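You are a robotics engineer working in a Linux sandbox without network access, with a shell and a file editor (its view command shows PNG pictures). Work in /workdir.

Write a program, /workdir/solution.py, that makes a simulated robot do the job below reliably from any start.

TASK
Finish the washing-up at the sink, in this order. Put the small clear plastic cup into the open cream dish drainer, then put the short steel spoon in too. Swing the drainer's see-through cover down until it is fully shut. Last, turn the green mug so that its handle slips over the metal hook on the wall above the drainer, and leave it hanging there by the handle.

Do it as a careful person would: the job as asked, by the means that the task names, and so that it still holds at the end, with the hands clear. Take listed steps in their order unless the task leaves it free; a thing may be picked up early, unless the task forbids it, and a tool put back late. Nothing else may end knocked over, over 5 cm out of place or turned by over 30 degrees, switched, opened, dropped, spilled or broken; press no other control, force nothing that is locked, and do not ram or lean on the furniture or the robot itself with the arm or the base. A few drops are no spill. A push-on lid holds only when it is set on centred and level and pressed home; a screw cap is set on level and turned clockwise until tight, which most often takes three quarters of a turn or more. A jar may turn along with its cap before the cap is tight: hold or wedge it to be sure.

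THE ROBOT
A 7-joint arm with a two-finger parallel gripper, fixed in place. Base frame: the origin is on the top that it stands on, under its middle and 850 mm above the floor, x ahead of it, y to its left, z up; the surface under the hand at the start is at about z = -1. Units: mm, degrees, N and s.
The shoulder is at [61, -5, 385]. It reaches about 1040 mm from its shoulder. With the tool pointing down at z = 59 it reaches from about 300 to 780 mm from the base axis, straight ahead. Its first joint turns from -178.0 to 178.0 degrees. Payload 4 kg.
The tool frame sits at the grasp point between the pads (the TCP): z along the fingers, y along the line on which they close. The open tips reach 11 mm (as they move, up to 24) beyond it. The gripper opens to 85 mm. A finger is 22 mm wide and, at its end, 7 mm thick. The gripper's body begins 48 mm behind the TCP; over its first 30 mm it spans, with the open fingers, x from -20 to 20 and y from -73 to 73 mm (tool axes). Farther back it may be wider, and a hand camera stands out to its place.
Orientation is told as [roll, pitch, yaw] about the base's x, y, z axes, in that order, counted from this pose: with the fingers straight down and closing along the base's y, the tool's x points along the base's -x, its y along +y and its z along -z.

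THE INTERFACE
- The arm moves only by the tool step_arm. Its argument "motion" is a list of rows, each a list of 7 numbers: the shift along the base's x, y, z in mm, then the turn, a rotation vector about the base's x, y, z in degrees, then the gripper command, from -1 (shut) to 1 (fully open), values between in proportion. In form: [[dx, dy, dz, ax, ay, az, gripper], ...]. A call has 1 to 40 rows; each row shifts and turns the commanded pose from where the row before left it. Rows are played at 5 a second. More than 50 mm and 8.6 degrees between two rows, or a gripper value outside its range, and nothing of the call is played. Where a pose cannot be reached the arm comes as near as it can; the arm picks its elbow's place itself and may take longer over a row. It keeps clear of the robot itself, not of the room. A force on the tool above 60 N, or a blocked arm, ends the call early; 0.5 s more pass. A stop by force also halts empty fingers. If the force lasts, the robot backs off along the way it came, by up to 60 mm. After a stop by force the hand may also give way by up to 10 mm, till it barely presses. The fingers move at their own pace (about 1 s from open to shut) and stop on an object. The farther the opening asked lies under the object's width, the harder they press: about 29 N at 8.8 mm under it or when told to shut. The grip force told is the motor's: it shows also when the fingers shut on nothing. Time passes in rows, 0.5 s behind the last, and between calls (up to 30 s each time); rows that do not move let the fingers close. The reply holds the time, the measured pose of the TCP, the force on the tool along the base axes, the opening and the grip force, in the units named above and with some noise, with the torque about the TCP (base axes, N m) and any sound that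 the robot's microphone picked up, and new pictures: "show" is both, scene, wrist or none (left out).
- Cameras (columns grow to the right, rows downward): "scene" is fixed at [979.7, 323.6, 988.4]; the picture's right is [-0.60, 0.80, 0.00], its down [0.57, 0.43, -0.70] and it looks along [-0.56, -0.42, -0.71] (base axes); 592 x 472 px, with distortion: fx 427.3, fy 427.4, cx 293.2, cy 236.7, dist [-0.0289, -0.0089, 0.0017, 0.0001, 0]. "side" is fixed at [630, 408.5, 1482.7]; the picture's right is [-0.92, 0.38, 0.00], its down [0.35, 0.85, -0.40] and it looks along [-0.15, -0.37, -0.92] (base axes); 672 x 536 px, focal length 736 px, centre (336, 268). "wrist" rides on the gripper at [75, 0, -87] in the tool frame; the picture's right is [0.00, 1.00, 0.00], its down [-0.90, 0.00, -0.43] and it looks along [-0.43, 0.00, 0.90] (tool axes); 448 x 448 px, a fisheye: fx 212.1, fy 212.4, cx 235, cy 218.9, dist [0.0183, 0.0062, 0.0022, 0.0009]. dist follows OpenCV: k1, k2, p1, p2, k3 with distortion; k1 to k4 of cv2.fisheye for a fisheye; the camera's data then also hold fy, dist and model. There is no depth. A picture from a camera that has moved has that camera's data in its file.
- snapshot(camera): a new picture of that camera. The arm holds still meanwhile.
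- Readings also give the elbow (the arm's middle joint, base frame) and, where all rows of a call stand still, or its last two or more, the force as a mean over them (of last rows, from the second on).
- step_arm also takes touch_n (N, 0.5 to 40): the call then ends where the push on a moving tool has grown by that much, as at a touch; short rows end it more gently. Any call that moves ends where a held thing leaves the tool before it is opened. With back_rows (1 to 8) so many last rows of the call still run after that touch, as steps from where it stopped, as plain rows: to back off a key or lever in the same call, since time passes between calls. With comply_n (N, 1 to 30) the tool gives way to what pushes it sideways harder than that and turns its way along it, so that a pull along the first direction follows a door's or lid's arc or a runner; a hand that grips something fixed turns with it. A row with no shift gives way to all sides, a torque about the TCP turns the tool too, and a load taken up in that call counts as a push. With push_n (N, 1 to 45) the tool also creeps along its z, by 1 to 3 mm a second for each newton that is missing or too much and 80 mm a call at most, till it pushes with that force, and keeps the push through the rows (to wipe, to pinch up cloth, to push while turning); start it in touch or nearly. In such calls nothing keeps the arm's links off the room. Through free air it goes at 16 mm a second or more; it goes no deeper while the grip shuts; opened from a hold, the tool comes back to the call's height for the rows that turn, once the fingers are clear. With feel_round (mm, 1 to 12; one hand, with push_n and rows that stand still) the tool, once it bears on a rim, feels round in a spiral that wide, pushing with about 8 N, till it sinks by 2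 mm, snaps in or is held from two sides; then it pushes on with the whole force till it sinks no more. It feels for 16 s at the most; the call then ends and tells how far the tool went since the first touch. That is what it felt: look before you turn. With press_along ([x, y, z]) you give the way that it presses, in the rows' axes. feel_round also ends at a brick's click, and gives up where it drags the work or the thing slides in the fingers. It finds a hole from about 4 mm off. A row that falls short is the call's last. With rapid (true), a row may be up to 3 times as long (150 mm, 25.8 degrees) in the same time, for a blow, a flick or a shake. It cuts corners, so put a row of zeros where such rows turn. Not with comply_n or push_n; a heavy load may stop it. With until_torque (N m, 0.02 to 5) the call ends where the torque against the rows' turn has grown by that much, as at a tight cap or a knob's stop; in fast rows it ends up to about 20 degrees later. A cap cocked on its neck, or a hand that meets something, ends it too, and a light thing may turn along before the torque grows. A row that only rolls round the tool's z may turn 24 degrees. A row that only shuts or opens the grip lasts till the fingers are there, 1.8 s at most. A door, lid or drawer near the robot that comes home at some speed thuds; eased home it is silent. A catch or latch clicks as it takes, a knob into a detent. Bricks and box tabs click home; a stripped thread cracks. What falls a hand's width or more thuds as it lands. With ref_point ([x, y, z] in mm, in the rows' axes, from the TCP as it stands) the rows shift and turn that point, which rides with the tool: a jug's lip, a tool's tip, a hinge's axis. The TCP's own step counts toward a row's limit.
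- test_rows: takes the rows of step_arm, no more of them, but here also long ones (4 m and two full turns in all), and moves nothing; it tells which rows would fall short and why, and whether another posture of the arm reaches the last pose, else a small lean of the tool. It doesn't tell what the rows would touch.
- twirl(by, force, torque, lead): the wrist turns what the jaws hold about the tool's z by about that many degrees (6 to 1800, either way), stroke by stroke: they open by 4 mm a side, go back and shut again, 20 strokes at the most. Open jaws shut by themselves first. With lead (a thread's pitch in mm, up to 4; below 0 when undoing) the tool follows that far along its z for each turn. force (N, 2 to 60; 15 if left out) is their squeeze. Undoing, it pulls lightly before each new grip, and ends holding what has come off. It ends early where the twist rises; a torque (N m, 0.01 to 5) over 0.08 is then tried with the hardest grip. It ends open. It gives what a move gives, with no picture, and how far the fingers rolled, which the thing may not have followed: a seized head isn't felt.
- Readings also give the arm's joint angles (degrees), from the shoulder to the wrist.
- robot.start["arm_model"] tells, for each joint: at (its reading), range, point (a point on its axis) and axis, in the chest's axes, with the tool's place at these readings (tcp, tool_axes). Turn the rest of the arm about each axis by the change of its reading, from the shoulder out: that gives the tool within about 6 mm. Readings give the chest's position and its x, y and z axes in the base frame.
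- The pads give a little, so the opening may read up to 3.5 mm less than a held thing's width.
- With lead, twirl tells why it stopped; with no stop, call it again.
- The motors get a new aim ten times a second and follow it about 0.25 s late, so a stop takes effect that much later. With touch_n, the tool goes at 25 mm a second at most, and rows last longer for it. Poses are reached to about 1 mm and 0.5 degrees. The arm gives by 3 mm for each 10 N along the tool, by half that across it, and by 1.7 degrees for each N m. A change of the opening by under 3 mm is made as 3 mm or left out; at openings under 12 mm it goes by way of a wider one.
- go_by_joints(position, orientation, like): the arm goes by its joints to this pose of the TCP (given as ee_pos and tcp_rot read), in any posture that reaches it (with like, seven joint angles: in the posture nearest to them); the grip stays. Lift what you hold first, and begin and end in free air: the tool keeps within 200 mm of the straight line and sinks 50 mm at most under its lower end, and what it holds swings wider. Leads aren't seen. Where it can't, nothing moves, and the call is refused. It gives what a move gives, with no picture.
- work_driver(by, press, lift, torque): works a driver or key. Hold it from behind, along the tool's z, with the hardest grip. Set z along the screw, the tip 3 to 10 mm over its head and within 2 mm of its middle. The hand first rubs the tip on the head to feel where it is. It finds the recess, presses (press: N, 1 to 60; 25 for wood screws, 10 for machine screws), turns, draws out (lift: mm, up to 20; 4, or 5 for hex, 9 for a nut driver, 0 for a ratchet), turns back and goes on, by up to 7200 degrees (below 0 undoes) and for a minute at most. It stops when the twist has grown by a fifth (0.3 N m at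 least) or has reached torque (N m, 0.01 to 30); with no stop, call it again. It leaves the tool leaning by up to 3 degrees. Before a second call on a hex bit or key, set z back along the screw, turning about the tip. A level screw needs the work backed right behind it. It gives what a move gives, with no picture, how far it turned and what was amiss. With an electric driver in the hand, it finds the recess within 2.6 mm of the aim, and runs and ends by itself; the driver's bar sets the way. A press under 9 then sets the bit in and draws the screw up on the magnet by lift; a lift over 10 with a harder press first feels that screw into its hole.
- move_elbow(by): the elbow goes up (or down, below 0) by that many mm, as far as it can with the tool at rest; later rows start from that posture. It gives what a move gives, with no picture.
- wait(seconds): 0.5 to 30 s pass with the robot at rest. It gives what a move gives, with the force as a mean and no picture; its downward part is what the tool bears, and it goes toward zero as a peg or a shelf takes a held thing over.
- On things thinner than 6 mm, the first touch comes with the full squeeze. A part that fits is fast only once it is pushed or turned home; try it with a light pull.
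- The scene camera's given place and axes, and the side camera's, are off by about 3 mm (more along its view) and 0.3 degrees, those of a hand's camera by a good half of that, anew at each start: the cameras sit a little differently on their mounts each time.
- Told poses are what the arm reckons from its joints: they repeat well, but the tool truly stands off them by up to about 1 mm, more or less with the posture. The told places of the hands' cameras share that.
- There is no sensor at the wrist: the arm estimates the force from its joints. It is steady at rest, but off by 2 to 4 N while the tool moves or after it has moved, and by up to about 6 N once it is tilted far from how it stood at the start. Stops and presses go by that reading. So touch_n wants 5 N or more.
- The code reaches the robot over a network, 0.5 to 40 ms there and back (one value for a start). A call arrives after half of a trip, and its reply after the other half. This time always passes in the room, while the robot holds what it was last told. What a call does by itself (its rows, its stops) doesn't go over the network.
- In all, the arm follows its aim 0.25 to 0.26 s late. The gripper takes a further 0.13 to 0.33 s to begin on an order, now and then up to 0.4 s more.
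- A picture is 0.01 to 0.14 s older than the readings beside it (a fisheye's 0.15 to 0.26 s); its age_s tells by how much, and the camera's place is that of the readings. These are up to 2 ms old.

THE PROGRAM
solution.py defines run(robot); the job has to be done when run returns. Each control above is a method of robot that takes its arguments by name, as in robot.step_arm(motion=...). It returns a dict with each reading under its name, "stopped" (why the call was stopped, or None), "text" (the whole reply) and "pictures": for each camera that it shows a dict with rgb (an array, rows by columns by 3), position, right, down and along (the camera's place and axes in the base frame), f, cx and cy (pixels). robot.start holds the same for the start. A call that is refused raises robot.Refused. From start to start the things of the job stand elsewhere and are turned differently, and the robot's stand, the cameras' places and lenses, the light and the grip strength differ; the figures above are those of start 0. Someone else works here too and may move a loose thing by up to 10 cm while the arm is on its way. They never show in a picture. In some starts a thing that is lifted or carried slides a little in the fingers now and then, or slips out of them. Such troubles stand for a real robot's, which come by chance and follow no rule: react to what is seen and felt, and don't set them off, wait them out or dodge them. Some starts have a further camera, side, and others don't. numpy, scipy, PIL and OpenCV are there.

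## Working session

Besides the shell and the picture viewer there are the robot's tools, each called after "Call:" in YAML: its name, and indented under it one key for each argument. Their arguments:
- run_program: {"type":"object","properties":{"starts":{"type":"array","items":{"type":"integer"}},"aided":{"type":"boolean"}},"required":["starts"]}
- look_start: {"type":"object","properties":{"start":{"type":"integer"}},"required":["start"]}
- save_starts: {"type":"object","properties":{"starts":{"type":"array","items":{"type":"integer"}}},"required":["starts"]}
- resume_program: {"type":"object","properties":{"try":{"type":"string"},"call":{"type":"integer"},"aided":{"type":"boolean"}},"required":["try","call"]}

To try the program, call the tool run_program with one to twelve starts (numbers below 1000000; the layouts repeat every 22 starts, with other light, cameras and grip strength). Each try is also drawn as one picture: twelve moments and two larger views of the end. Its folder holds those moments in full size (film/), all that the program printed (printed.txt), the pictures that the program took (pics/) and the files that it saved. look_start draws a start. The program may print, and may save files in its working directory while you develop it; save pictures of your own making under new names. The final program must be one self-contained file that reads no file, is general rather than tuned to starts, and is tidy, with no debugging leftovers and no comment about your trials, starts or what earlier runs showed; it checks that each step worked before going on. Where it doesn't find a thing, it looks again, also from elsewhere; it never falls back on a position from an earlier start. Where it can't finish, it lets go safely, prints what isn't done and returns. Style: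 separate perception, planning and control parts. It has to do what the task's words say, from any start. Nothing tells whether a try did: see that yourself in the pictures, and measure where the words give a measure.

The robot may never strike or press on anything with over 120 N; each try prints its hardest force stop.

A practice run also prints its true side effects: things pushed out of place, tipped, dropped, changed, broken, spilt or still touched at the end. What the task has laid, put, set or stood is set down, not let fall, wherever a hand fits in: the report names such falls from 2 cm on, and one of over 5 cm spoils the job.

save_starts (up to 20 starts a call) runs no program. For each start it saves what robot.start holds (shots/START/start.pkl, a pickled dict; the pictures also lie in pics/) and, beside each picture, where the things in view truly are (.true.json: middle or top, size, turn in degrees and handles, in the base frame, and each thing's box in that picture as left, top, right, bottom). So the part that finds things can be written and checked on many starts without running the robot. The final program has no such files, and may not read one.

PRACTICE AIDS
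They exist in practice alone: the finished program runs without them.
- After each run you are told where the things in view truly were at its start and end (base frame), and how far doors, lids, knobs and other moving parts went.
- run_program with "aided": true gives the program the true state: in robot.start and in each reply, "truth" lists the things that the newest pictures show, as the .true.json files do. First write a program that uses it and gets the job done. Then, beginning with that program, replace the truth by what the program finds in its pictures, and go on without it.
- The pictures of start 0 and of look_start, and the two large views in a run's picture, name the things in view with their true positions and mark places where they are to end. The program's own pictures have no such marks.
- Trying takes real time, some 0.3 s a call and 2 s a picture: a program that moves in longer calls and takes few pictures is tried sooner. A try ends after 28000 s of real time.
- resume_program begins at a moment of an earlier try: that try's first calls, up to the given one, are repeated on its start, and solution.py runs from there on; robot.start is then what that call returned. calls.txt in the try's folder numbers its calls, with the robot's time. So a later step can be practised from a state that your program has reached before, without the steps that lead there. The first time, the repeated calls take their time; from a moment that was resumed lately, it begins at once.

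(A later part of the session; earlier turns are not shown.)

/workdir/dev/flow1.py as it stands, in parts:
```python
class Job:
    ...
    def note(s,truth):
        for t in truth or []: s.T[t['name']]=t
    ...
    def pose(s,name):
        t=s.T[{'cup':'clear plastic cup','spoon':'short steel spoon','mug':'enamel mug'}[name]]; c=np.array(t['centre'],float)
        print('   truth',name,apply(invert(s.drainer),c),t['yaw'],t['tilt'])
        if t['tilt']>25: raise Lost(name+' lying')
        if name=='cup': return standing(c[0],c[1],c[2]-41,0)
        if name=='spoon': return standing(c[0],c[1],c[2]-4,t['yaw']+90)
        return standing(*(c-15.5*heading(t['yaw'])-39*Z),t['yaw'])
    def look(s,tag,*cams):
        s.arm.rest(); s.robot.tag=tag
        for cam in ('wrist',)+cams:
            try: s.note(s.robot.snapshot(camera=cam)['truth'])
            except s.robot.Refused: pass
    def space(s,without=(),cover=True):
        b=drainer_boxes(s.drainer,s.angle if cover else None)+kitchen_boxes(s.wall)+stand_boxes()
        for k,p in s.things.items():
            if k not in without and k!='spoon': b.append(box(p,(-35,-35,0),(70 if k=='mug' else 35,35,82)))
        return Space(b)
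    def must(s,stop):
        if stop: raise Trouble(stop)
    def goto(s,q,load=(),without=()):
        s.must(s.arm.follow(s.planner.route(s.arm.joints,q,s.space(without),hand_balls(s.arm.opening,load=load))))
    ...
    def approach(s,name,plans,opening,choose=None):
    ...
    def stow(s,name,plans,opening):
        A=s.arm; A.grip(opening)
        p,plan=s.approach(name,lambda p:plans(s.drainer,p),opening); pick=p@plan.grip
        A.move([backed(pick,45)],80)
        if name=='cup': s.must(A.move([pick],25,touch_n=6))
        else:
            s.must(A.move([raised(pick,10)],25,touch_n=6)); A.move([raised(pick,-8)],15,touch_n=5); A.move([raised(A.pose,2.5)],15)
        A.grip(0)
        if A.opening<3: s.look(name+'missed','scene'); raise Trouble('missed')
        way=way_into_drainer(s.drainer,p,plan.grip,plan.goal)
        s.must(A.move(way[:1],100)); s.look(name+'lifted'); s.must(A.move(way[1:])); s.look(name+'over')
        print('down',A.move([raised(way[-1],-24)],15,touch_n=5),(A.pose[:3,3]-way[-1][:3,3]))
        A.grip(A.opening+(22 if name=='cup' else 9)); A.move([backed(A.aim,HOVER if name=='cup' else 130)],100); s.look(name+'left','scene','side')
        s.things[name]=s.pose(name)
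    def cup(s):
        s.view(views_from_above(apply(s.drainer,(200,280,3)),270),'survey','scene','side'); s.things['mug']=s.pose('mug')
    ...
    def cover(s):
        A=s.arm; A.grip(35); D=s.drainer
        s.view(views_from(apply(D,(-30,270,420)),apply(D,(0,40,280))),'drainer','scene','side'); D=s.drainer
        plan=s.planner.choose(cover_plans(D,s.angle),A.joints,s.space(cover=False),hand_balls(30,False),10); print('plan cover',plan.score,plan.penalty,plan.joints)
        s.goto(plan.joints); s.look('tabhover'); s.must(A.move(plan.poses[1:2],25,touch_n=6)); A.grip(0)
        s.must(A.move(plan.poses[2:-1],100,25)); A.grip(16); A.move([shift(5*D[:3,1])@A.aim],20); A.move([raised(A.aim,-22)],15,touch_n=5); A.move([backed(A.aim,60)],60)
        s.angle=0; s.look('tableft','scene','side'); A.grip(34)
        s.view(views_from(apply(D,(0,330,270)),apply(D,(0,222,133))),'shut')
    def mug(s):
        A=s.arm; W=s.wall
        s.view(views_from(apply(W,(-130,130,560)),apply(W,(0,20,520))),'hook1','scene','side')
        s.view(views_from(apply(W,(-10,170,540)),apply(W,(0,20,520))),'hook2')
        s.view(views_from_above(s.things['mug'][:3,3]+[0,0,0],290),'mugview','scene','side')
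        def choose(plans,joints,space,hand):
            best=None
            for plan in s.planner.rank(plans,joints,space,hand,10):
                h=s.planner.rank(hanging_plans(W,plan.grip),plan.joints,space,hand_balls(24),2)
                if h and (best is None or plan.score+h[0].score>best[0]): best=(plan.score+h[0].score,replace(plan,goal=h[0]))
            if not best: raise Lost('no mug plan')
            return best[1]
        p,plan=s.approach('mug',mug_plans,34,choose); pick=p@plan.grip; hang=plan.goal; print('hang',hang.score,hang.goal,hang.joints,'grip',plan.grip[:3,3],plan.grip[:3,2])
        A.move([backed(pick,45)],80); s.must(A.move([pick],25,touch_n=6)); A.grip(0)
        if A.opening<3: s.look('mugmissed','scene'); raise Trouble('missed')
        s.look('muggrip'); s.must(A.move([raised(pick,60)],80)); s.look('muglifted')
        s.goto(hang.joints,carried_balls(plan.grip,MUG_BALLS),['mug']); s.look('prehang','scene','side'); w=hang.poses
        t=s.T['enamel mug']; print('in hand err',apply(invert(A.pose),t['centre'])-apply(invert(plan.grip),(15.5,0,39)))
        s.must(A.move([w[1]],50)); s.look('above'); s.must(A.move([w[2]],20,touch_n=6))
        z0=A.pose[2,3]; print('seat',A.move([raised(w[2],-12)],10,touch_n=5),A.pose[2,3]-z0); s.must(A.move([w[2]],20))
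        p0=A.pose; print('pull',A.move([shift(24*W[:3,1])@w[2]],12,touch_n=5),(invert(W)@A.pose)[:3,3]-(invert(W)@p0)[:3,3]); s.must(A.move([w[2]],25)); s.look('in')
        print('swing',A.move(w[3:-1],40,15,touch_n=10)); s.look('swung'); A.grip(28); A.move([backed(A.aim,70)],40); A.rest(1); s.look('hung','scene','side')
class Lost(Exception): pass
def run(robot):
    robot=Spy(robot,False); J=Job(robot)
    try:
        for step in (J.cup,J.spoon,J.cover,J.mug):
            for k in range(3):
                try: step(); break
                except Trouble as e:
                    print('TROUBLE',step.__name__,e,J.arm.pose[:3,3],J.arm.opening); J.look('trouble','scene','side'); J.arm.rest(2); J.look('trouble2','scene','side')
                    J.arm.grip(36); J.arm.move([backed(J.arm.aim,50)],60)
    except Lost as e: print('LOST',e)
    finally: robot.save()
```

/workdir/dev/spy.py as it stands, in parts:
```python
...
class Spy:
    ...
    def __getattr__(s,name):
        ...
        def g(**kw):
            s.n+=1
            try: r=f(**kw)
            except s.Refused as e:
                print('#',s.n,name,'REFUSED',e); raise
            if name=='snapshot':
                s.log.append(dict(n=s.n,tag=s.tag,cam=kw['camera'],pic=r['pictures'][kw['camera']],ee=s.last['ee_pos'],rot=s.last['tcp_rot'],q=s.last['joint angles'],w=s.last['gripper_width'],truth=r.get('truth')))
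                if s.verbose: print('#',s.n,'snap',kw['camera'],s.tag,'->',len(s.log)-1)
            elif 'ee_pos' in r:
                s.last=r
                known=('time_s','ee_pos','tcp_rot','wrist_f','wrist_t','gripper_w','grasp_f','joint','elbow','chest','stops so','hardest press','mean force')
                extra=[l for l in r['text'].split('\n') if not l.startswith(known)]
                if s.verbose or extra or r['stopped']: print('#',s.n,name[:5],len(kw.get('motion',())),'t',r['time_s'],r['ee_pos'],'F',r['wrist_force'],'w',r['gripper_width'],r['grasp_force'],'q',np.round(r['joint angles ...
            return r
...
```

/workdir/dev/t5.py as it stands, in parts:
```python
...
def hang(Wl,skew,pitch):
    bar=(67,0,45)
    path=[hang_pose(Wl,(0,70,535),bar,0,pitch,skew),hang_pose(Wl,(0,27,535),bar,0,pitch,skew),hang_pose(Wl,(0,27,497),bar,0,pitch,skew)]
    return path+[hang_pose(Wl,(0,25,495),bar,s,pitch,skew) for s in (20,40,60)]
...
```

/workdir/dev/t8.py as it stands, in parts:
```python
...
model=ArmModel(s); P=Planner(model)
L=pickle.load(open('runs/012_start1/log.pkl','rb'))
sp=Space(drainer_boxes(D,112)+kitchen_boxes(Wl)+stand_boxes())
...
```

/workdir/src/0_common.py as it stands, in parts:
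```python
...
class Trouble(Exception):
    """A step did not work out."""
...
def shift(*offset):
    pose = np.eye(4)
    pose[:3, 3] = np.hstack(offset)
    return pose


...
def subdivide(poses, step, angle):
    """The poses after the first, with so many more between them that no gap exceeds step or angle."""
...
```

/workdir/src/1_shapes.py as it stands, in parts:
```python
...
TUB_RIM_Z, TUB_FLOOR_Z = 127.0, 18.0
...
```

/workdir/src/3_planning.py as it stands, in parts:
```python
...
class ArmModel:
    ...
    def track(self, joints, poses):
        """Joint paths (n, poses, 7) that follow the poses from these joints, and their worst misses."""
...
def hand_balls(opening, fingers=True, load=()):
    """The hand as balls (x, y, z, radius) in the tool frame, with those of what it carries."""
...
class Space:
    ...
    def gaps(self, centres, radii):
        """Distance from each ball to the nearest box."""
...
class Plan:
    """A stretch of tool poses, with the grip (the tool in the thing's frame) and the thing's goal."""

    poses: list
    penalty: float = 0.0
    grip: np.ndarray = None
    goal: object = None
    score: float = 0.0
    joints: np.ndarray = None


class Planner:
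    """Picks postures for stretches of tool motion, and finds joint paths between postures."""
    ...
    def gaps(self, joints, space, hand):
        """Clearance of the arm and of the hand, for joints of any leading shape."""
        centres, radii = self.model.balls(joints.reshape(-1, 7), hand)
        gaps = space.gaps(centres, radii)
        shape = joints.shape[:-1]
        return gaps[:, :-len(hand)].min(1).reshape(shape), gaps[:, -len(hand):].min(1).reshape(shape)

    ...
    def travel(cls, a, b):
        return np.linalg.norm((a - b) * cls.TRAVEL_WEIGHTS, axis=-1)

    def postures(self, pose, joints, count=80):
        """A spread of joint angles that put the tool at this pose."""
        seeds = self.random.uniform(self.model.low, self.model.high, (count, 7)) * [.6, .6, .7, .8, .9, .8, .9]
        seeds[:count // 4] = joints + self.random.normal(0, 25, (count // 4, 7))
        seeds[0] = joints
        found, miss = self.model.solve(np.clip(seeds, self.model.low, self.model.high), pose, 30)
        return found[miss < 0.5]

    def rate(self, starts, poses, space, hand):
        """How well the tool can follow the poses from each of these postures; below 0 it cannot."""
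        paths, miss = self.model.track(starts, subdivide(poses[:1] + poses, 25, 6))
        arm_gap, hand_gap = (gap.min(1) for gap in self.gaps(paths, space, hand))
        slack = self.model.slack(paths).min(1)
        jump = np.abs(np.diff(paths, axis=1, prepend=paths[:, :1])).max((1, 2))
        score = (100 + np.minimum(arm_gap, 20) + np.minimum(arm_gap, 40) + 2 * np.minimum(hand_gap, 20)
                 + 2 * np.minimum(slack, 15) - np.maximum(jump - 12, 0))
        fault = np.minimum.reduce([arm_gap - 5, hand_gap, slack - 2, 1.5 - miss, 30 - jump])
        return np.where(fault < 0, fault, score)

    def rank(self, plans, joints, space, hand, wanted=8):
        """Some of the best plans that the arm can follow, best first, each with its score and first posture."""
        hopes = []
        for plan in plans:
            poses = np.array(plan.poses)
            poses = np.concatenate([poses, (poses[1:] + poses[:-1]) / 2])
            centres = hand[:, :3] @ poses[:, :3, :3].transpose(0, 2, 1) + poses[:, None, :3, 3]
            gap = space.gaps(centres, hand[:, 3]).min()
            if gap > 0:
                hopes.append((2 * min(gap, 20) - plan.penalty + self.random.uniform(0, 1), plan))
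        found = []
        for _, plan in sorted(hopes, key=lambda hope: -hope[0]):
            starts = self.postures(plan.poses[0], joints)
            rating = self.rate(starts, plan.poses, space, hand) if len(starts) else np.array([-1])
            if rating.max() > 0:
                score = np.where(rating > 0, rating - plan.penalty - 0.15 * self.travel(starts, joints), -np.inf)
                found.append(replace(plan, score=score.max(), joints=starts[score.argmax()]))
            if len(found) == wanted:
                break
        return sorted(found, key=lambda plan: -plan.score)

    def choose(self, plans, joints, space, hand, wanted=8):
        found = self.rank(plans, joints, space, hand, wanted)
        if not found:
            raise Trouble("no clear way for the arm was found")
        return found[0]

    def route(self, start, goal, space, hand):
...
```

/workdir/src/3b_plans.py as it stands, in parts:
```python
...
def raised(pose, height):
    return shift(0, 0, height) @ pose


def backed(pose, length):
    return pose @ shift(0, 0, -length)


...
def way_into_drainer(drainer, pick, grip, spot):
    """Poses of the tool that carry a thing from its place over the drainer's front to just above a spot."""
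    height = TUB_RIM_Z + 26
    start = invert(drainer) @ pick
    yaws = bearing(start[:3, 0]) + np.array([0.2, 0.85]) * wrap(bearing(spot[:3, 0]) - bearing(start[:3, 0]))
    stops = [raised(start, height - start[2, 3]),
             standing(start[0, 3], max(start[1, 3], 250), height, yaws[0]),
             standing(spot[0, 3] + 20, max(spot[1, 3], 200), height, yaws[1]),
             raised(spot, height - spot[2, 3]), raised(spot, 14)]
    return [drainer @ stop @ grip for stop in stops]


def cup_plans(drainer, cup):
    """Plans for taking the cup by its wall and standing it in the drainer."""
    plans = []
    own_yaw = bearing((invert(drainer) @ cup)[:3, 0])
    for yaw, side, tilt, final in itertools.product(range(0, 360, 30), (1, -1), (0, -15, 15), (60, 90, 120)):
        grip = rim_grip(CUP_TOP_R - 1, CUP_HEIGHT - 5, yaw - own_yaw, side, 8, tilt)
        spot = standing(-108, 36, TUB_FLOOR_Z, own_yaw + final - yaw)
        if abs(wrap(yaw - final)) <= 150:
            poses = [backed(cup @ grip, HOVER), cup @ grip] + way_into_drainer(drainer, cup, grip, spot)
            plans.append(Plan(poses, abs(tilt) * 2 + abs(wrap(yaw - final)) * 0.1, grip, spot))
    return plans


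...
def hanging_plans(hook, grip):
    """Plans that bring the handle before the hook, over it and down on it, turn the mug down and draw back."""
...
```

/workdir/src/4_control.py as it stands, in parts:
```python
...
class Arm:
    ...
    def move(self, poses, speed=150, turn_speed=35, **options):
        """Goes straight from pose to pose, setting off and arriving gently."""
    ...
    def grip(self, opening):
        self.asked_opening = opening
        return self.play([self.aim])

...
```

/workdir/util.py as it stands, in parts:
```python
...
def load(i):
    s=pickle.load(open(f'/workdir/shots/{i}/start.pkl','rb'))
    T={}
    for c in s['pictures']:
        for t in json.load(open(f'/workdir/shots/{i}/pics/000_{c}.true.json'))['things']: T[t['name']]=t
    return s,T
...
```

View /workdir/view/a.png

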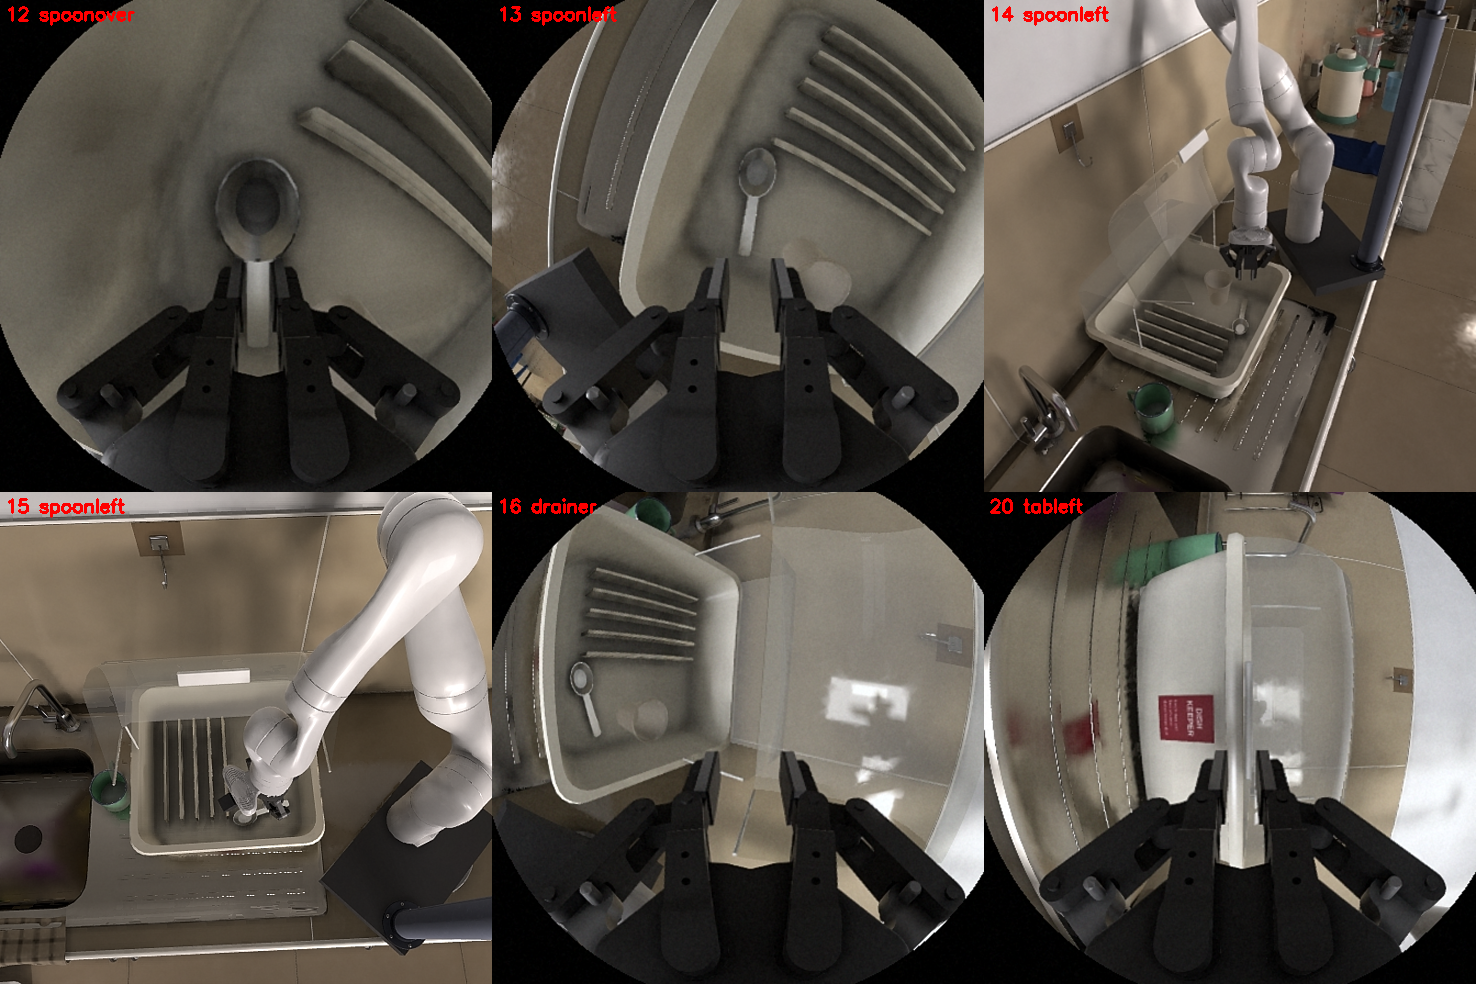

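```bash
cd /workdir; python3 - <<'EOF'
import pickle
L=pickle.load(open('runs/012_start1/log.pkl','rb'))
print([(l['tag'],l['w']) for l in L if l['cam']=='wrist'])
s=open('src/3_planning.py').read()
a=s.index('    def rate(self'); b=s.index('    def rank(self')
s=s[:a]+'''    def rate(self, starts, poses, space, hand):
        """How well the tool can follow the poses from each posture (below 0 it cannot), and the last postures."""
        paths, miss = self.model.track(starts, subdivide(poses[:1] + poses, 25, 6))
        arm_gap, hand_gap = (gap.min(1) for gap in self.gaps(paths, space, hand))
        slack = self.model.slack(paths).min(1)
        wrist_bend = np.abs(paths[..., 5]).min(1)
        jump = np.abs(np.diff(paths, axis=1, prepend=paths[:, :1])).max((1, 2))
        score = (100 + np.minimum(arm_gap, 30) + np.minimum(arm_gap, 60) + 2 * np.minimum(hand_gap, 20)
                 + 2 * np.minimum(slack, 15) + 1.5 * np.minimum(wrist_bend, 30) - np.maximum(jump - 12, 0))
        fault = np.minimum.reduce([arm_gap - 15, hand_gap, slack - 2, wrist_bend - 10, 1.5 - miss, 30 - jump])
        return np.where(fault < 0, fault, score), paths[:, -1]

'''+s[b:]
s=s.replace('''            rating = self.rate(starts, plan.poses, space, hand) if len(starts) else np.array([-1])
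            if rating.max() > 0:
                score = np.where(rating > 0, rating - plan.penalty - 0.15 * self.travel(starts, joints), -np.inf)
                found.append(replace(plan, score=score.max(), joints=starts[score.argmax()]))
''','''            if not len(starts):
                continue
            rating, ends = self.rate(starts, plan.poses, space, hand)
            if rating.max() > 0:
                score = np.where(rating > 0, rating - plan.penalty - effort * self.travel(starts, joints), -np.inf)
                found.append(replace(plan, score=score.max(), joints=starts[score.argmax()], end=ends[score.argmax()]))
''').replace("def rank(self, plans, joints, space, hand, wanted=8):","def rank(self, plans, joints, space, hand, wanted=8, effort=0.15):")
s=s.replace('''    def choose(self, plans, joints, space, hand, wanted=8):
        found = self.rank(plans, joints, space, hand, wanted)
        if not found:
            raise Trouble("no clear way for the arm was found")
        return found[0]
''','''    def choose(self, plans, joints, space, hand, wanted=8, effort=0.15):
        found = self.rank(plans, joints, space, hand, wanted, effort)
        if not found:
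            raise Trouble("no clear way for the arm was found")
        return found[0]

    def choose_with_sequel(self, plans, joints, space, hand, sequels, effort):
        """The plan that scores best together with the best of the plans that can follow it."""
        pairs = [(plan, sequel) for plan in self.rank(plans, joints, space, hand, 14)
                 for sequel in self.rank(sequels(plan), plan.end, space, hand, 2, effort)[:1]]
        if not pairs:
            raise Trouble("no clear way for the arm was found")
        return max(pairs, key=lambda pair: pair[0].score + pair[1].score)[0]
''').replace('''    joints: np.ndarray = None
''','''    joints: np.ndarray = None
    end: np.ndarray = None
''')
open('src/3_planning.py','w').write(s)
s=open('src/3b_plans.py').read()
s=s.replace("raised(spot, height - spot[2, 3]), raised(spot, 14)]","raised(spot, height - spot[2, 3])]").replace("to just above a spot","to high above a spot")
s=s.replace('''def cup_plans(''','''def lowering_plans(drainer, grip, spot):
    """The plan for going from there down to just above the spot."""
    return [Plan([drainer @ raised(spot, height) @ grip for height in (TUB_RIM_Z + 26 - spot[2, 3], 12)])]


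def cup_plans(''')
open('src/3b_plans.py','w').write(s)
s=open('dev/flow1.py').read()
s=s.replace('''        p,plan=s.approach(name,lambda p:plans(s.drainer,p),opening); pick''','''        p,plan=s.approach(name,lambda p:plans(s.drainer,p),opening,lambda *a:s.planner.choose_with_sequel(*a,lambda plan:lowering_plans(s.drainer,plan.grip,plan.goal),0.6)); pick''')
s=s.replace('''s.must(A.move(way[1:])); s.look(name+'over')
        print('down',A.move([raised(way[-1],-24)],15,touch_n=5),(A.pose[:3,3]-way[-1][:3,3]))''','''s.must(A.move(way[1:])); print('  end err',A.joints-plan.end)
        low=s.planner.choose(lowering_plans(s.drainer,plan.grip,plan.goal),A.joints,s.space([name]),hand_balls(opening),1,0.6); print('  low',low.score,low.joints-A.joints,low.joints)
        if Planner.travel(low.joints,A.joints)>3: s.goto(low.joints,without=[name])
        s.must(A.move(low.poses[1:],100)); print('  end err',A.joints-low.end,s.planner.gaps(A.joints,s.space([name]),hand_balls(opening))); s.look(name+'over')
        A.move([raised(low.poses[-1],-22)],15,touch_n=5); print('  down',(A.pose[:3,3]-low.poses[-1][:3,3]))''')
s=s.replace('''A.grip(16); A.move([shift(5*D[:3,1])@A.aim],20); A.move([raised(A.aim,-22)],15,touch_n=5); A.move([backed(A.aim,60)],60)''','''A.grip(16); seat=A.aim[2,3]-21
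        for _ in range(4):
            A.move([raised(A.aim,seat-A.aim[2,3])],10,touch_n=5); s.note(s.robot.snapshot(camera='wrist')['truth']); print('  ease',A.pose[2,3]-seat,s.T['drainer cover']['now'])
            if A.pose[2,3]<seat+5: break
            A.move([raised(A.pose,2),shift(4*D[:3,1]+2*Z)@A.pose],20)
        A.move([raised(A.pose,2)],20); A.move([backed(A.aim,60)],60)''')
a=s.index("        def choose(plans,joints"); b=s.index("        A.move([backed(pick,45)],80); s.must(A.move([pick],25,touch_n=6)); A.grip(0)")
s=s[:a]+'''        p,plan=s.approach('mug',mug_plans,34,lambda *a:s.planner.choose_with_sequel(*a,lambda plan:hanging_plans(W,plan.grip),0.2)); pick=p@plan.grip
'''+s[b:]
s=s.replace("        s.goto(hang.joints,carried","        hang=s.planner.choose(hanging_plans(W,plan.grip),A.joints,s.space(['mug']),hand_balls(24),3,0.2); print('hang',hang.score,hang.goal,hang.joints,'grip',plan.grip[:3,3],plan.grip[:3,2])\n        s.goto(hang.joints,carried")
a=s.index("        z0=A.pose[2,3]"); b=s.index("        p0=A.pose")
s=s[:a]+s[b:]
s=s.replace("p0=A.pose; print('pull',A.move([shift(24*W[:3,1])@w[2]],12,touch_n=5),","p0=A.pose; print('pull',bool(A.move([shift(24*W[:3,1])@w[2]],12,touch_n=5)),")
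s=s.replace("        if t['tilt']>25: raise Lost(name+' lying')\n","        if t['tilt']>25: raise Lost(name+' lying')\n")
s=s.replace('''                except Trouble as e:
''','''                except Lost as e: print('LOST',e); break
                except Trouble as e:
''').replace("J.arm.grip(36); J.arm.move","J.arm.grip(36); J.arm.move")
s=s.replace("s.things[name]=s.pose(name)\n    def cup","s.things.pop(name,0); s.things[name]=s.pose(name)\n    def cup")
open('dev/flow1.py','w').write(s)
s=open('dev/spy.py').read()
s=s.replace("extra or '',r['stopped'] or '')","[e[:70] for e in extra])").replace("if s.verbose or extra or r['stopped']:","extra=[e for e in extra if 'as much as was asked' not in e or s.verbose]\n                if s.verbose or extra:")
open('dev/spy.py','w').write(s)
EOF
cat src/0_common.py src/1_shapes.py src/3_planning.py src/3b_plans.py src/4_control.py dev/spy.py dev/flow1.py > solution.py
```

```text
[('survey', 85.2), ('cuphover', 36.8), ('cuphover', 36.8), ('cuplifted', 7.2), ('cupover', 7.2), ('cupleft', 28.8), ('spoonhover', 31.9), ('spoonlifted', 14.8), ('spoonover', 14.8), ('spoonleft', 23.6), ('drainer', 34.8), ('tabhover', 34.8), ('tableft', 16.1), ('shut', 34.0), ('hook1', 34.0), ('hook2', 34.0), ('mugview', 34.0), ('mughover', 34.0), ('muggrip', 4.0), ('muglifted', 4.0), ('prehang', 4.0), ('above', 4.0), ('in', 2.9), ('swung', 2.9), ('hung', 28.1)]
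```

Call:
run_program:
  starts: [0,2,3,4,5,6]
  aided: true

```text
start 0: the program ran to its end; ended at 275 s after 201 calls; force stops 0; side effects: spoon was dropped, not set down; short steel spoon was let fall 13 cm into its place; picture: runs/013_start0/film.png
truly, at the start (base frame, mm): clear plastic cup middle [729.0, 51.0, 44.0], turned -93.0 degrees; dish drainer top [388.0, -88.0, 18.0], turned -90.0 degrees; short steel spoon middle [570.0, 143.0, 7.0], turned 0.0 degrees; drainer cover middle [478.0, -163.0, 421.0], turned to 112.0 degrees (shut 0.0, open 112.0); enamel mug middle [743.0, -105.0, 42.0], turned 95.0 degrees; drainer wall hook top [550.0, -318.0, 486.0], turned -180.0 degrees
truly, at the end (base frame, mm): clear plastic cup middle [366.0, -127.0, 58.0], turned -98.0 degrees; dish drainer top [388.0, -88.0, 18.0], turned -90.0 degrees; short steel spoon middle [601.0, 99.0, 9.0], turned -162.0 degrees; drainer cover middle [478.0, -39.0, 221.0], turned to -0.0 degrees (shut 0.0, open 112.0); enamel mug middle [551.0, -309.0, 440.0], turned -31.0 degrees; drainer wall hook top [550.0, -318.0, 486.0], turned -180.0 degrees; kitchen tap lever middle [886.0, -288.0, 53.0], turned to 0.0 degrees (shut 0.0, open 80.0); covered dish drainer middle [478.0, -138.0, 140.0], turned -90.0 degrees; grey sink rag middle [944.0, 226.0, -20.0], its own corners [[824.0, 247.0, -80.0], [826.0, 160.0, 2.0], [1063.0, 164.0, 2.0], [1058.0, 247.0, -83.0]], 57% lying open
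truly, parts that move: drainer cover turns from 0 (shut) to 112 (open) degrees: 112 at the start, -0 to 112 on the way, -0 at the end; kitchen tap lever turns from 0 (shut) to 80 (open) degrees: 0 at the start, 0 to 0 on the way, 0 at the end
.0 [ 38.4  84.   92.4  50.8 -70.2  92.1  74.9]
   truth cup [251. 219.  44.] -93.0 0
# 19 step_ 22 t 37.4 [354.5, -100.1, 229.4] F [0.2, 1.8, -1.3] w 0.0 22.7 q [48, 65, 102, 123, -51, 74, 105]  ['heard: thud', 'stopped in row 22: the held thing left the tool; the commanded pose is']
TROUBLE cup stopped in row 22: the held thing left the tool; the commanded pose is now the measured one [ 354.5 -100.1  229.4] 0.0
   truth mug [265.  63.  42.] 95.0 0
   truth cup [-133.   63.   58.] -120.0 0
plan cup 222 33.0 [ 45.8  74.4  93.4 119.  -57.9  82.3  72.3]
   truth cup [-133.   63.   58.] -120.0 0
  end err [ 0.2 -4.  -3.6  0.2  2.3 -4.2 -3.3]
  low 267.4744213061496 [ 0.2  0.1  0.1 -0.2  0.2  0.2 -0.3] [ 49.5  58.5  95.6 123.5 -46.5  66.7  99. ]
  end err [-0.2 -0.3 -0.5  0.1 -0.  -0.4 -0. ] (array(43.6), array(14.6))
  down [-0.4  0.4 -9.7]
   truth cup [-112.   41.   58.] -98.0 0
   truth spoon [ 92. 311.   7.] 0.0 4
plan spoon 256 0 [ 53.6  77.9  85.4  89.9 -77.8  85.5 125.3]
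   truth spoon [ 92. 311.   7.] 0.0 4
# 70 step_ 10 t 102.8 [570.1, 145.8, 138.2] F [-0.6, 0.1, -1.7] w 0.0 21.8 q [53, 73, 81, 90, -73, 81, 124]  ['stopped in row 7: the held thing left the tool; the commanded pose is ']
TROUBLE spoon stopped in row 7: the held thing left the tool; the commanded pose is now the measured one [570.1 145.8 138.2] 0.0
   truth spoon [ 81. 297.   7.] 3.0 4
plan spoon 259 0 [ 53.5  76.2  83.9  93.2 -76.4  83.3 131.2]
   truth spoon [ 81. 297.   7.] 3.0 4
# 91 step_ 10 t 125.2 [558.3, 131.7, 177.5] F [-2.2, 1.2, -3.3] w 0.0 23.1 q [53, 68, 82, 92, -68, 82, 128]  ['heard: thud', 'stopped in row 10: the held thing left the tool; the commanded pose is']
TROUBLE spoon stopped in row 10: the held thing left the tool; the commanded pose is now the measured one [558.3 131.7 177.5] 0.0
   truth spoon [123. 267.   9.] -162.0 180
LOST spoon lying
plan cover 264.31094820948454 9.0 [  9.8   2.1  61.1  80.2 -38.3  93.5  41.1]
  ease 0.289785721581012 -0.0
   truth mug [265.  63.  42.] 95.0 0
plan mug 262 12.0 [ -8.   70.5  32.4  36.6 -41.1  76.   79.3]
   truth mug [265.  63.  42.] 95.0 0
hang 271.4652928599212 (25, 42) [ 40.6  58.  134.8  93.9 -74.4  91.9 -91.4] grip [-27.1 -25.2  71.9] [ 0.1 -0.1 -1. ]
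in hand err [3.4 2.1 0.2]
TROUBLE mug stopped in row 10: the force on the tool changed by as much as was asked; the commanded pose now lies on the row's line, as far along as the tool got [ 557.1 -215.4  499.3] 7.6
   truth mug [  73. -141.  440.] -31.0 71
LOST mug lying

start 2: the program ran to its end; ended at 208 s after 142 calls; force stops 0; side effects: none; picture: runs/013_start2/film.png
truly, at the start (base frame, mm): clear plastic cup middle [409.0, 448.0, 44.0], turned 48.0 degrees; dish drainer top [372.0, 106.0, 18.0], turned -45.0 degrees; short steel spoon middle [337.0, 398.0, 7.0], turned 45.0 degrees; drainer cover middle [488.0, 117.0, 421.0], turned to 112.0 degrees (shut 0.0, open 112.0); enamel mug middle [633.0, 329.0, 42.0], turned -45.0 degrees; drainer wall hook top [649.0, 58.0, 486.0], turned -135.0 degrees; covered dish drainer middle [471.0, 134.0, 140.0], turned -45.0 degrees
truly, at the end (base frame, mm): clear plastic cup middle [385.0, 63.0, 58.0], turned -13.0 degrees; dish drainer top [373.0, 106.0, 18.0], turned -45.0 degrees; short steel spoon middle [343.0, 137.0, 21.0], turned -21.0 degrees; drainer cover middle [401.0, 204.0, 221.0], turned to -0.0 degrees (shut 0.0, open 112.0); enamel mug middle [635.0, 65.0, 443.0], turned -1.0 degrees; drainer wall hook top [649.0, 58.0, 486.0], turned -135.0 degrees
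truly, parts that move: drainer cover turns from 0 (shut) to 112 (open) degrees: 112 at the start, -0 to 112 on the way, -0 at the end; kitchen tap lever turns from 0 (shut) to 80 (open) degrees: 0 at the start, 0 to 0 on the way, 0 at the end
   truth mug [252.4  53.   42. ] -45.0 0
   truth cup [178.2 295.6  44. ] 48.0 0
plan cup 207 36.0 [ 37.4  56.1 -48.6  92.7  65.8  64.5  24.2]
   truth cup [178.2 295.6  44. ] 48.0 0
  end err [ 2.2 -1.2  3.5 -0.  -1.7 -1.4  2.4]
  low 239.34475114495933 [ 6.3 -2.3  8.6  0.3 -3.7 -2.8  3.8] [  3.7  23.2 -34.  124.9  38.5  49.7  10.8]
  end err [ 1.2 -0.5  1.9  0.2 -1.3 -1.5  1.3] (array(23.9), array(14.1))
  down [-0.2  0.3 -9.6]
   truth cup [-111.    40.3   58. ] -13.0 0
   truth spoon [ 91.9 311.1   7. ] 45.0 4
plan spoon 242 0 [ 87.6  55.7  54.8  99.5 -54.8  55.8 124.6]
   truth spoon [ 91.9 311.1   7. ] 45.0 4
  end err [-2.  -3.7 -5.2  0.1  2.8 -4.7 -3.6]
  low 247.95209114344303 [-0.  -0.  -0.  -0.1  0.1  0.2 -0. ] [ 73.4  41.1  69.7 130.2 -55.2  48.7 104. ]
  end err [ 1.1  0.9  1.5  0.1 -0.4  1.4 -0.3] (array(30.9), array(10.5))
  down [ -1.1   0.  -11.7]
   truth spoon [-89.1 123.   21. ] -21.0 4
plan cover 264.68237696191244 9.0 [ 24.5   6.6  44.   75.9 -41.8 101.4  50.7]
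  ease -0.010214278418999356 -0.0
   truth mug [251.7  53.7  42. ] -45.0 0
plan mug 292 0.0 [  25.1   69.9  -23.    36.4 -157.8  -76.3   81.1]
   truth mug [251.7  53.7  42. ] -45.0 0
hang 275.4781143503698 (20, 28) [ -63.5   37.4 -115.5  106.4 -103.5  -42.2   24.1] grip [ 9.6 35.7 72. ] [ 0.  0. -1.]
in hand err [ 2.4 -4.5  1. ]
pull True [-0.6  9.5 -0.2]
swing None

start 3: the program ran to its end; ended at 215 s after 141 calls; force stops 0; side effects: none; picture: runs/013_start3/film.png
truly, at the start (base frame, mm): clear plastic cup middle [684.0, 61.0, 44.0], turned 20.0 degrees; dish drainer top [388.0, -138.0, 18.0], turned -90.0 degrees; short steel spoon middle [570.0, 93.0, 7.0], turned 0.0 degrees; drainer cover middle [478.0, -213.0, 421.0], turned to 112.0 degrees (shut 0.0, open 112.0); enamel mug middle [762.0, -197.0, 42.0], turned -87.0 degrees; drainer wall hook top [550.0, -368.0, 486.0], turned -180.0 degrees
truly, at the end (base frame, mm): clear plastic cup middle [367.0, -177.0, 58.0], turned -7.0 degrees; dish drainer top [388.0, -138.0, 18.0], turned -90.0 degrees; short steel spoon middle [389.0, -95.0, 21.0], turned -65.0 degrees; drainer cover middle [478.0, -89.0, 221.0], turned to -0.0 degrees (shut 0.0, open 112.0); enamel mug middle [545.0, -353.0, 443.0], turned -49.0 degrees; drainer wall hook top [550.0, -368.0, 486.0], turned -180.0 degrees; covered dish drainer middle [478.0, -188.0, 140.0], turned -90.0 degrees
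truly, parts that move: drainer cover turns from 0 (shut) to 112 (open) degrees: 112 at the start, -0 to 112 on the way, -0 at the end; kitchen tap lever turns from 0 (shut) to 80 (open) degrees: 0 at the start, 0 to 0 on the way, 0 at the end
   truth mug [284.  21.  42.] -87.0 0
   truth cup [206. 279.  44.] 20.0 0
plan cup 220 33.0 [ 45.6  78.8  83.1  64.5 -60.7  84.   78. ]
   truth cup [206. 279.  44.] 20.0 0
  end err [-0.1 -5.  -4.5 -0.1  3.5 -4.8 -4.1]
  low 269.1794351909158 [ 0.3  0.3  0.1  0.1  0.  -0.  -0.4] [ 40.8  55.8  92.2 122.4 -46.1  62.3 104. ]
  end err [-0.   0.7  0.8  0.1 -0.8  0.9  1.2] (array(42.8), array(14.4))
  down [ -0.1  -0.9 -10.4]
   truth cup [-111.   42.   58.] -7.0 0
   truth spoon [ 92. 311.   7.] 0.0 4
plan spoon 258 0 [ 48.9  74.9  82.   92.6 -75.1  81.6 131.6]
   truth spoon [ 92. 311.   7.] 0.0 4
  end err [ 0.3 -4.3 -4.  -0.   1.8 -5.3 -2.2]
  low 235.90177951553113 [-0.2 -0.   0.   0.  -0.2 -0.1  0.2] [ 35.2  63.8  91.8 125.2 -67.2  76.6 112.7]
  end err [ 0.2  0.4  0.4 -0.1  0.1  0.4 -0.2] (array(31.1), array(0.3))
  down [ -0.7   1.1 -11.1]
   truth spoon [-89. 123.  21.] -65.0 4
plan cover 264.6394145896591 9.0 [ -7.1  10.3  58.4  74.2 -46.2 102.1  50.1]
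  ease 0.48978572158100064 -0.0
   truth mug [284.  21.  42.] -87.0 0
plan mug 278 6.0 [ -2.4  71.1  25.8  33.4 -18.   71.  137.7]
   truth mug [284.  21.  42.] -87.0 0
hang 265.91422241559 (25, 42) [ 41.4  48.6 124.   94.4 104.4 -69.3 -13.3] grip [-19.7  31.3  71.9] [ 0.2  0.1 -1. ]
in hand err [-1.1  1.8  1.1]
pull True [-0.5  5.4 -0.2]
swing None

start 4: the program ran to its end; ended at 219 s after 141 calls; force stops 0; side effects: none; picture: runs/013_start4/film.png
truly, at the start (base frame, mm): clear plastic cup middle [409.0, 534.0, 44.0], turned -162.0 degrees; dish drainer top [337.0, 141.0, 18.0], turned -45.0 degrees; short steel spoon middle [302.0, 434.0, 7.0], turned 45.0 degrees; drainer cover middle [453.0, 152.0, 421.0], turned to 112.0 degrees (shut 0.0, open 112.0); enamel mug middle [563.0, 411.0, 42.0], turned -58.0 degrees; drainer wall hook top [614.0, 93.0, 486.0], turned -135.0 degrees; covered dish drainer middle [436.0, 170.0, 140.0], turned -45.0 degrees
truly, at the end (base frame, mm): clear plastic cup middle [353.0, 96.0, 58.0], turned 109.0 degrees; dish drainer top [338.0, 140.0, 18.0], turned -45.0 degrees; short steel spoon middle [322.0, 178.0, 21.0], turned -10.0 degrees; drainer cover middle [366.0, 239.0, 221.0], turned to -0.0 degrees (shut 0.0, open 112.0); enamel mug middle [599.0, 100.0, 443.0], turned -1.0 degrees; drainer wall hook top [614.0, 93.0, 486.0], turned -135.0 degrees
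truly, parts that move: drainer cover turns from 0 (shut) to 112 (open) degrees: 112 at the start, -0 to 112 on the way, -0 at the end; kitchen tap lever turns from 0 (shut) to 80 (open) degrees: 0 at the start, 0 to 0 on the way, 0 at the end
   truth mug [260.9 111.   42. ] -58.0 0
   truth cup [239.  306.9  44. ] -162.0 0
plan cup 199 39.0 [ 42.   54.4 -39.7  88.   62.   52.3  57.7]
   truth cup [239.  306.9  44. ] -162.0 0
  end err [ 2.  -0.5  2.6  0.2 -0.9 -0.4  1.2]
  low 237.31831368682086 [-3.3  0.8 -4.2 -0.2  1.6  0.7 -2. ] [ 16.8  21.1 -28.1 126.5  33.1  48.9   6.9]
  end err [ 0.7 -0.2  1.2  0.2 -0.5 -0.8  0.5] (array(27.8), array(14.6))
  down [ -0.1  -0.6 -10.3]
   truth cup [-111.    41.7   58. ] 109.0 0
   truth spoon [ 92.6 311.8   7. ] 45.0 4
plan spoon 229 50 [  73.8   53.6   -3.6   82.1   23.8   57.5 -136.5]
   truth spoon [ 92.6 311.8   7. ] 45.0 4
  end err [ 2.4 -0.   3.1  0.3 -1.9 -0.5  2. ]
  low 264.1892032381682 [-0.2  0.1 -0.  -0.3 -0.1  0.3  0.2] [  53.6   34.5   10.6  113.4    7.5   49.1 -149.7]
  end err [ 0.1  0.2 -0.3  0.2  0.7 -0.3 -0.8] (array(57.), array(-0.5))
  down [-0.9  0.2 -7.3]
   truth spoon [-73.5 118.8  21. ] -10.0 4
plan cover 245.6909041162455 9.0 [ 23.   -0.4  31.   81.6 -36.4  94.6  42.7]
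  ease 0.38978572158100633 -0.0
   truth mug [260.9 112.4  42. ] -58.0 0
plan mug 297 0.0 [  41.2   66.3    6.4   41.1   -6.1   72.8 -109.8]
   truth mug [260.9 112.4  42. ] -58.0 0
hang 280.75090030816517 (20, 28) [ 86.1  46.5 134.6 112.2 -91.6  84.1 -32.2] grip [ 9.6 35.7 72. ] [ 0.  0. -1.]
in hand err [ 3.  -4.4  0.2]
pull True [-0.4  9.6  0. ]
swing None

start 5: the program ran to its end; ended at 244 s after 165 calls; force stops 0; side effects: none; picture: runs/013_start5/film.png
truly, at the start (base frame, mm): clear plastic cup middle [375.0, 559.0, 44.0], turned -81.0 degrees; dish drainer top [301.0, 177.0, 18.0], turned -45.0 degrees; short steel spoon middle [266.0, 469.0, 7.0], turned 45.0 degrees; drainer cover middle [418.0, 188.0, 421.0], turned to 112.0 degrees (shut 0.0, open 112.0); enamel mug middle [562.0, 399.0, 42.0], turned -45.0 degrees; drainer wall hook top [578.0, 129.0, 486.0], turned -135.0 degrees
truly, at the end (base frame, mm): clear plastic cup middle [316.0, 132.0, 58.0], turned -78.0 degrees; dish drainer top [302.0, 177.0, 18.0], turned -45.0 degrees; short steel spoon middle [285.0, 213.0, 21.0], turned -10.0 degrees; drainer cover middle [331.0, 275.0, 221.0], turned to -0.0 degrees (shut 0.0, open 112.0); enamel mug middle [565.0, 136.0, 442.0], turned -2.0 degrees; drainer wall hook top [578.0, 129.0, 486.0], turned -135.0 degrees
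truly, parts that move: drainer cover turns from 0 (shut) to 112 (open) degrees: 112 at the start, -0 to 112 on the way, -0 at the end; kitchen tap lever turns from 0 (shut) to 80 (open) degrees: 0 at the start, 0 to 0 on the way, 0 at the end
   truth mug [251.7  52.3  42. ] -45.0 0
   truth cup [232.6 297.7  44. ] -81.0 0
plan cup 208 33.0 [ 64.1  65.7 -23.3  49.5  36.   79.6  19.5]
   truth cup [232.6 297.7  44. ] -81.0 0
TROUBLE cup missed [339.7 551.5  78.4] 0.0
   truth mug [251.7  52.3  42. ] -45.0 0
   truth cup [229.1 240.4  44. ] -81.0 0
plan cup 210 30.0 [ 61.5  71.3 -15.   33.9  23.8  90.2   4.9]
   truth cup [229.1 240.4  44. ] -81.0 0
  end err [ 0.7 -0.3  0.9  0.2 -0.5 -0.2  0.6]
  low 233.49325631482048 [ -9.8   1.9 -12.6  -0.5   5.    2.3  -6. ] [ 27.   20.8 -27.  126.7  29.6  50.    0.4]
  end err [ 0.9 -0.1  1.   0.2 -0.6 -0.6  0.7] (array(25.4), array(14.3))
  down [ -0.5  -0.  -10.3]
   truth cup [-111.7   42.4   58. ] -78.0 0
   truth spoon [ 91.9 311.1   7. ] 45.0 4
plan spoon 228 50 [  83.    56.1    5.6   75.7   13.5   60.6 -132.3]
   truth spoon [ 91.9 311.1   7. ] 45.0 4
  end err [ 2.1  0.2  3.   0.4 -2.  -0.3  2.2]
  low 262.70566301020415 [ 1.6  0.4  2.3 -0.2 -1.6  0.4  1.7] [  69.1   35.9   22.6  113.    -3.5   50.6 -145.8]
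  end err [-1.5 -0.6 -2.1  0.5  3.  -0.7 -2.7] (array(56.4), array(0.9))
  down [-0.2 -0.9 -7.2]
   truth spoon [-75.7 116.7  21. ] -10.0 4
plan cover 220.58584084631835 4.5 [  7.5   7.4  -0.4  66.5 -27.4 105.1  26.7]
  ease 0.6434429963921104 -0.0
   truth mug [251.  53.  42.] -45.0 0
plan mug 292 6.0 [ 46.8  64.6   3.1  46.2   7.7  69.5 -93.2]
   truth mug [251.  53.  42.] -45.0 0
hang 271.0475135634181 (25, 42) [ 108.1   -4.8   61.    94.2   41.7   53.7 -135. ] grip [-1.4 37.  71.9] [ 0.2 -0.  -1. ]
in hand err [ 3.9 -2.7  0.4]
pull True [-1.3  8.2 -0.5]
swing None

start 6: the program ran to its end; ended at 235 s after 162 calls; force stops 0; side effects: none; picture: runs/013_start6/film.png
truly, at the start (base frame, mm): clear plastic cup middle [426.0, 592.0, 44.0], turned 87.0 degrees; dish drainer top [337.0, 212.0, 18.0], turned -45.0 degrees; short steel spoon middle [302.0, 504.0, 7.0], turned 45.0 degrees; drainer cover middle [453.0, 223.0, 421.0], turned to 112.0 degrees (shut 0.0, open 112.0); enamel mug middle [598.0, 435.0, 42.0], turned -45.0 degrees; drainer wall hook top [614.0, 164.0, 486.0], turned -135.0 degrees
truly, at the end (base frame, mm): clear plastic cup middle [352.0, 164.0, 58.0], turned 23.0 degrees; dish drainer top [337.0, 211.0, 18.0], turned -45.0 degrees; short steel spoon middle [322.0, 248.0, 21.0], turned -10.0 degrees; drainer cover middle [366.0, 310.0, 221.0], turned to -0.0 degrees (shut 0.0, open 112.0); enamel mug middle [600.0, 171.0, 443.0], turned -2.0 degrees; drainer wall hook top [614.0, 164.0, 486.0], turned -135.0 degrees; covered dish drainer middle [436.0, 240.0, 140.0], turned -45.0 degrees
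truly, parts that move: drainer cover turns from 0 (shut) to 112 (open) degrees: 112 at the start, -0 to 112 on the way, -0 at the end; kitchen tap lever turns from 0 (shut) to 80 (open) degrees: 0 at the start, 0 to 0 on the way, 0 at the end
   truth mug [252.4  53.   42. ] -45.0 0
   truth cup [241.8 285.7  44. ] 87.0 0
plan cup 206 36.0 [ 55.9  64.7 -33.5  56.8  50.4  71.3  43.6]
   truth cup [241.8 285.7  44. ] 87.0 0
  end err [ 2.3 -0.7  3.4  0.2 -1.5 -0.8  1.8]
  low 245.88643203649434 [ 2.6 -0.5  3.3 -0.  -1.5 -0.8  1.6] [ 31.5  25.  -21.7 118.2  28.2  53.    3.9]
  end err [ 0.3  0.   0.3  0.  -0.4 -0.1  0.3] (array(22.9), array(14.5))
  down [-0.4  0.1 -9.6]
   truth cup [-113.8   40.3   58. ] 22.0 0
   truth spoon [ 91.9 311.1   7. ] 45.0 4
plan spoon 229 50 [  76.5   61.    -2.    63.8   20.    67.7 -132.3]
   truth spoon [ 91.9 311.1   7. ] 45.0 4
# 40 step_ 10 t 64.9 [293.2, 511.8, 166.2] F [1.1, 0.4, 1.4] w 0.0 15.8 q [76, 55, 2, 68, 17, 68, -128]  ['stopped in row 9: the held thing left the tool; the commanded pose is ']
TROUBLE spoon stopped in row 9: the held thing left the tool; the commanded pose is now the measured one [293.2 511.8 166.2] 0.0
   truth spoon [110.3 306.9   7. ] 53.0 4
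plan spoon 238 50 [  77.7   60.2    1.3   65.5   19.1   64.  -123.9]
   truth spoon [110.3 306.9   7. ] 53.0 4
  end err [ 1.2  0.2  1.9 -0.  -1.2  0.1  1.6]
  low 264.22387124693984 [ 0.1 -0.1  0.   0.1 -0.1 -0.1 -0.3] [  62.    39.3   14.6  102.9    1.1   56.1 -149.9]
  end err [-0.2  0.1 -0.2 -0.2  0.5  0.3 -0.1] (array(58.3), array(1.3))
  down [ 0.2 -0.2 -7.5]
   truth spoon [-75.  117.4  21. ] -10.0 4
plan cover 236.75078117946248 9.0 [  6.6   0.2   1.7  81.1 -34.8  87.   32.3]
  ease 8.089785721580995 -0.0
  ease 0.1897857215810177 -0.0
   truth mug [253.1  53.7  42. ] -45.0 0
plan mug 282 0.0 [ 46.5  73.7  21.7  25.1 -21.   82.9 -37.3]
   truth mug [253.1  53.7  42. ] -45.0 0
hang 271.05853471569276 (22, 35) [ 88.8  58.5 137.1 100.8 -89.5  88.6   4.7] grip [-26.2  26.2  72. ] [ 0.  0. -1.]
in hand err [ 2.6 -3.7  3.1]
pull True [-0.6  5.5  0.2]
swing None
```

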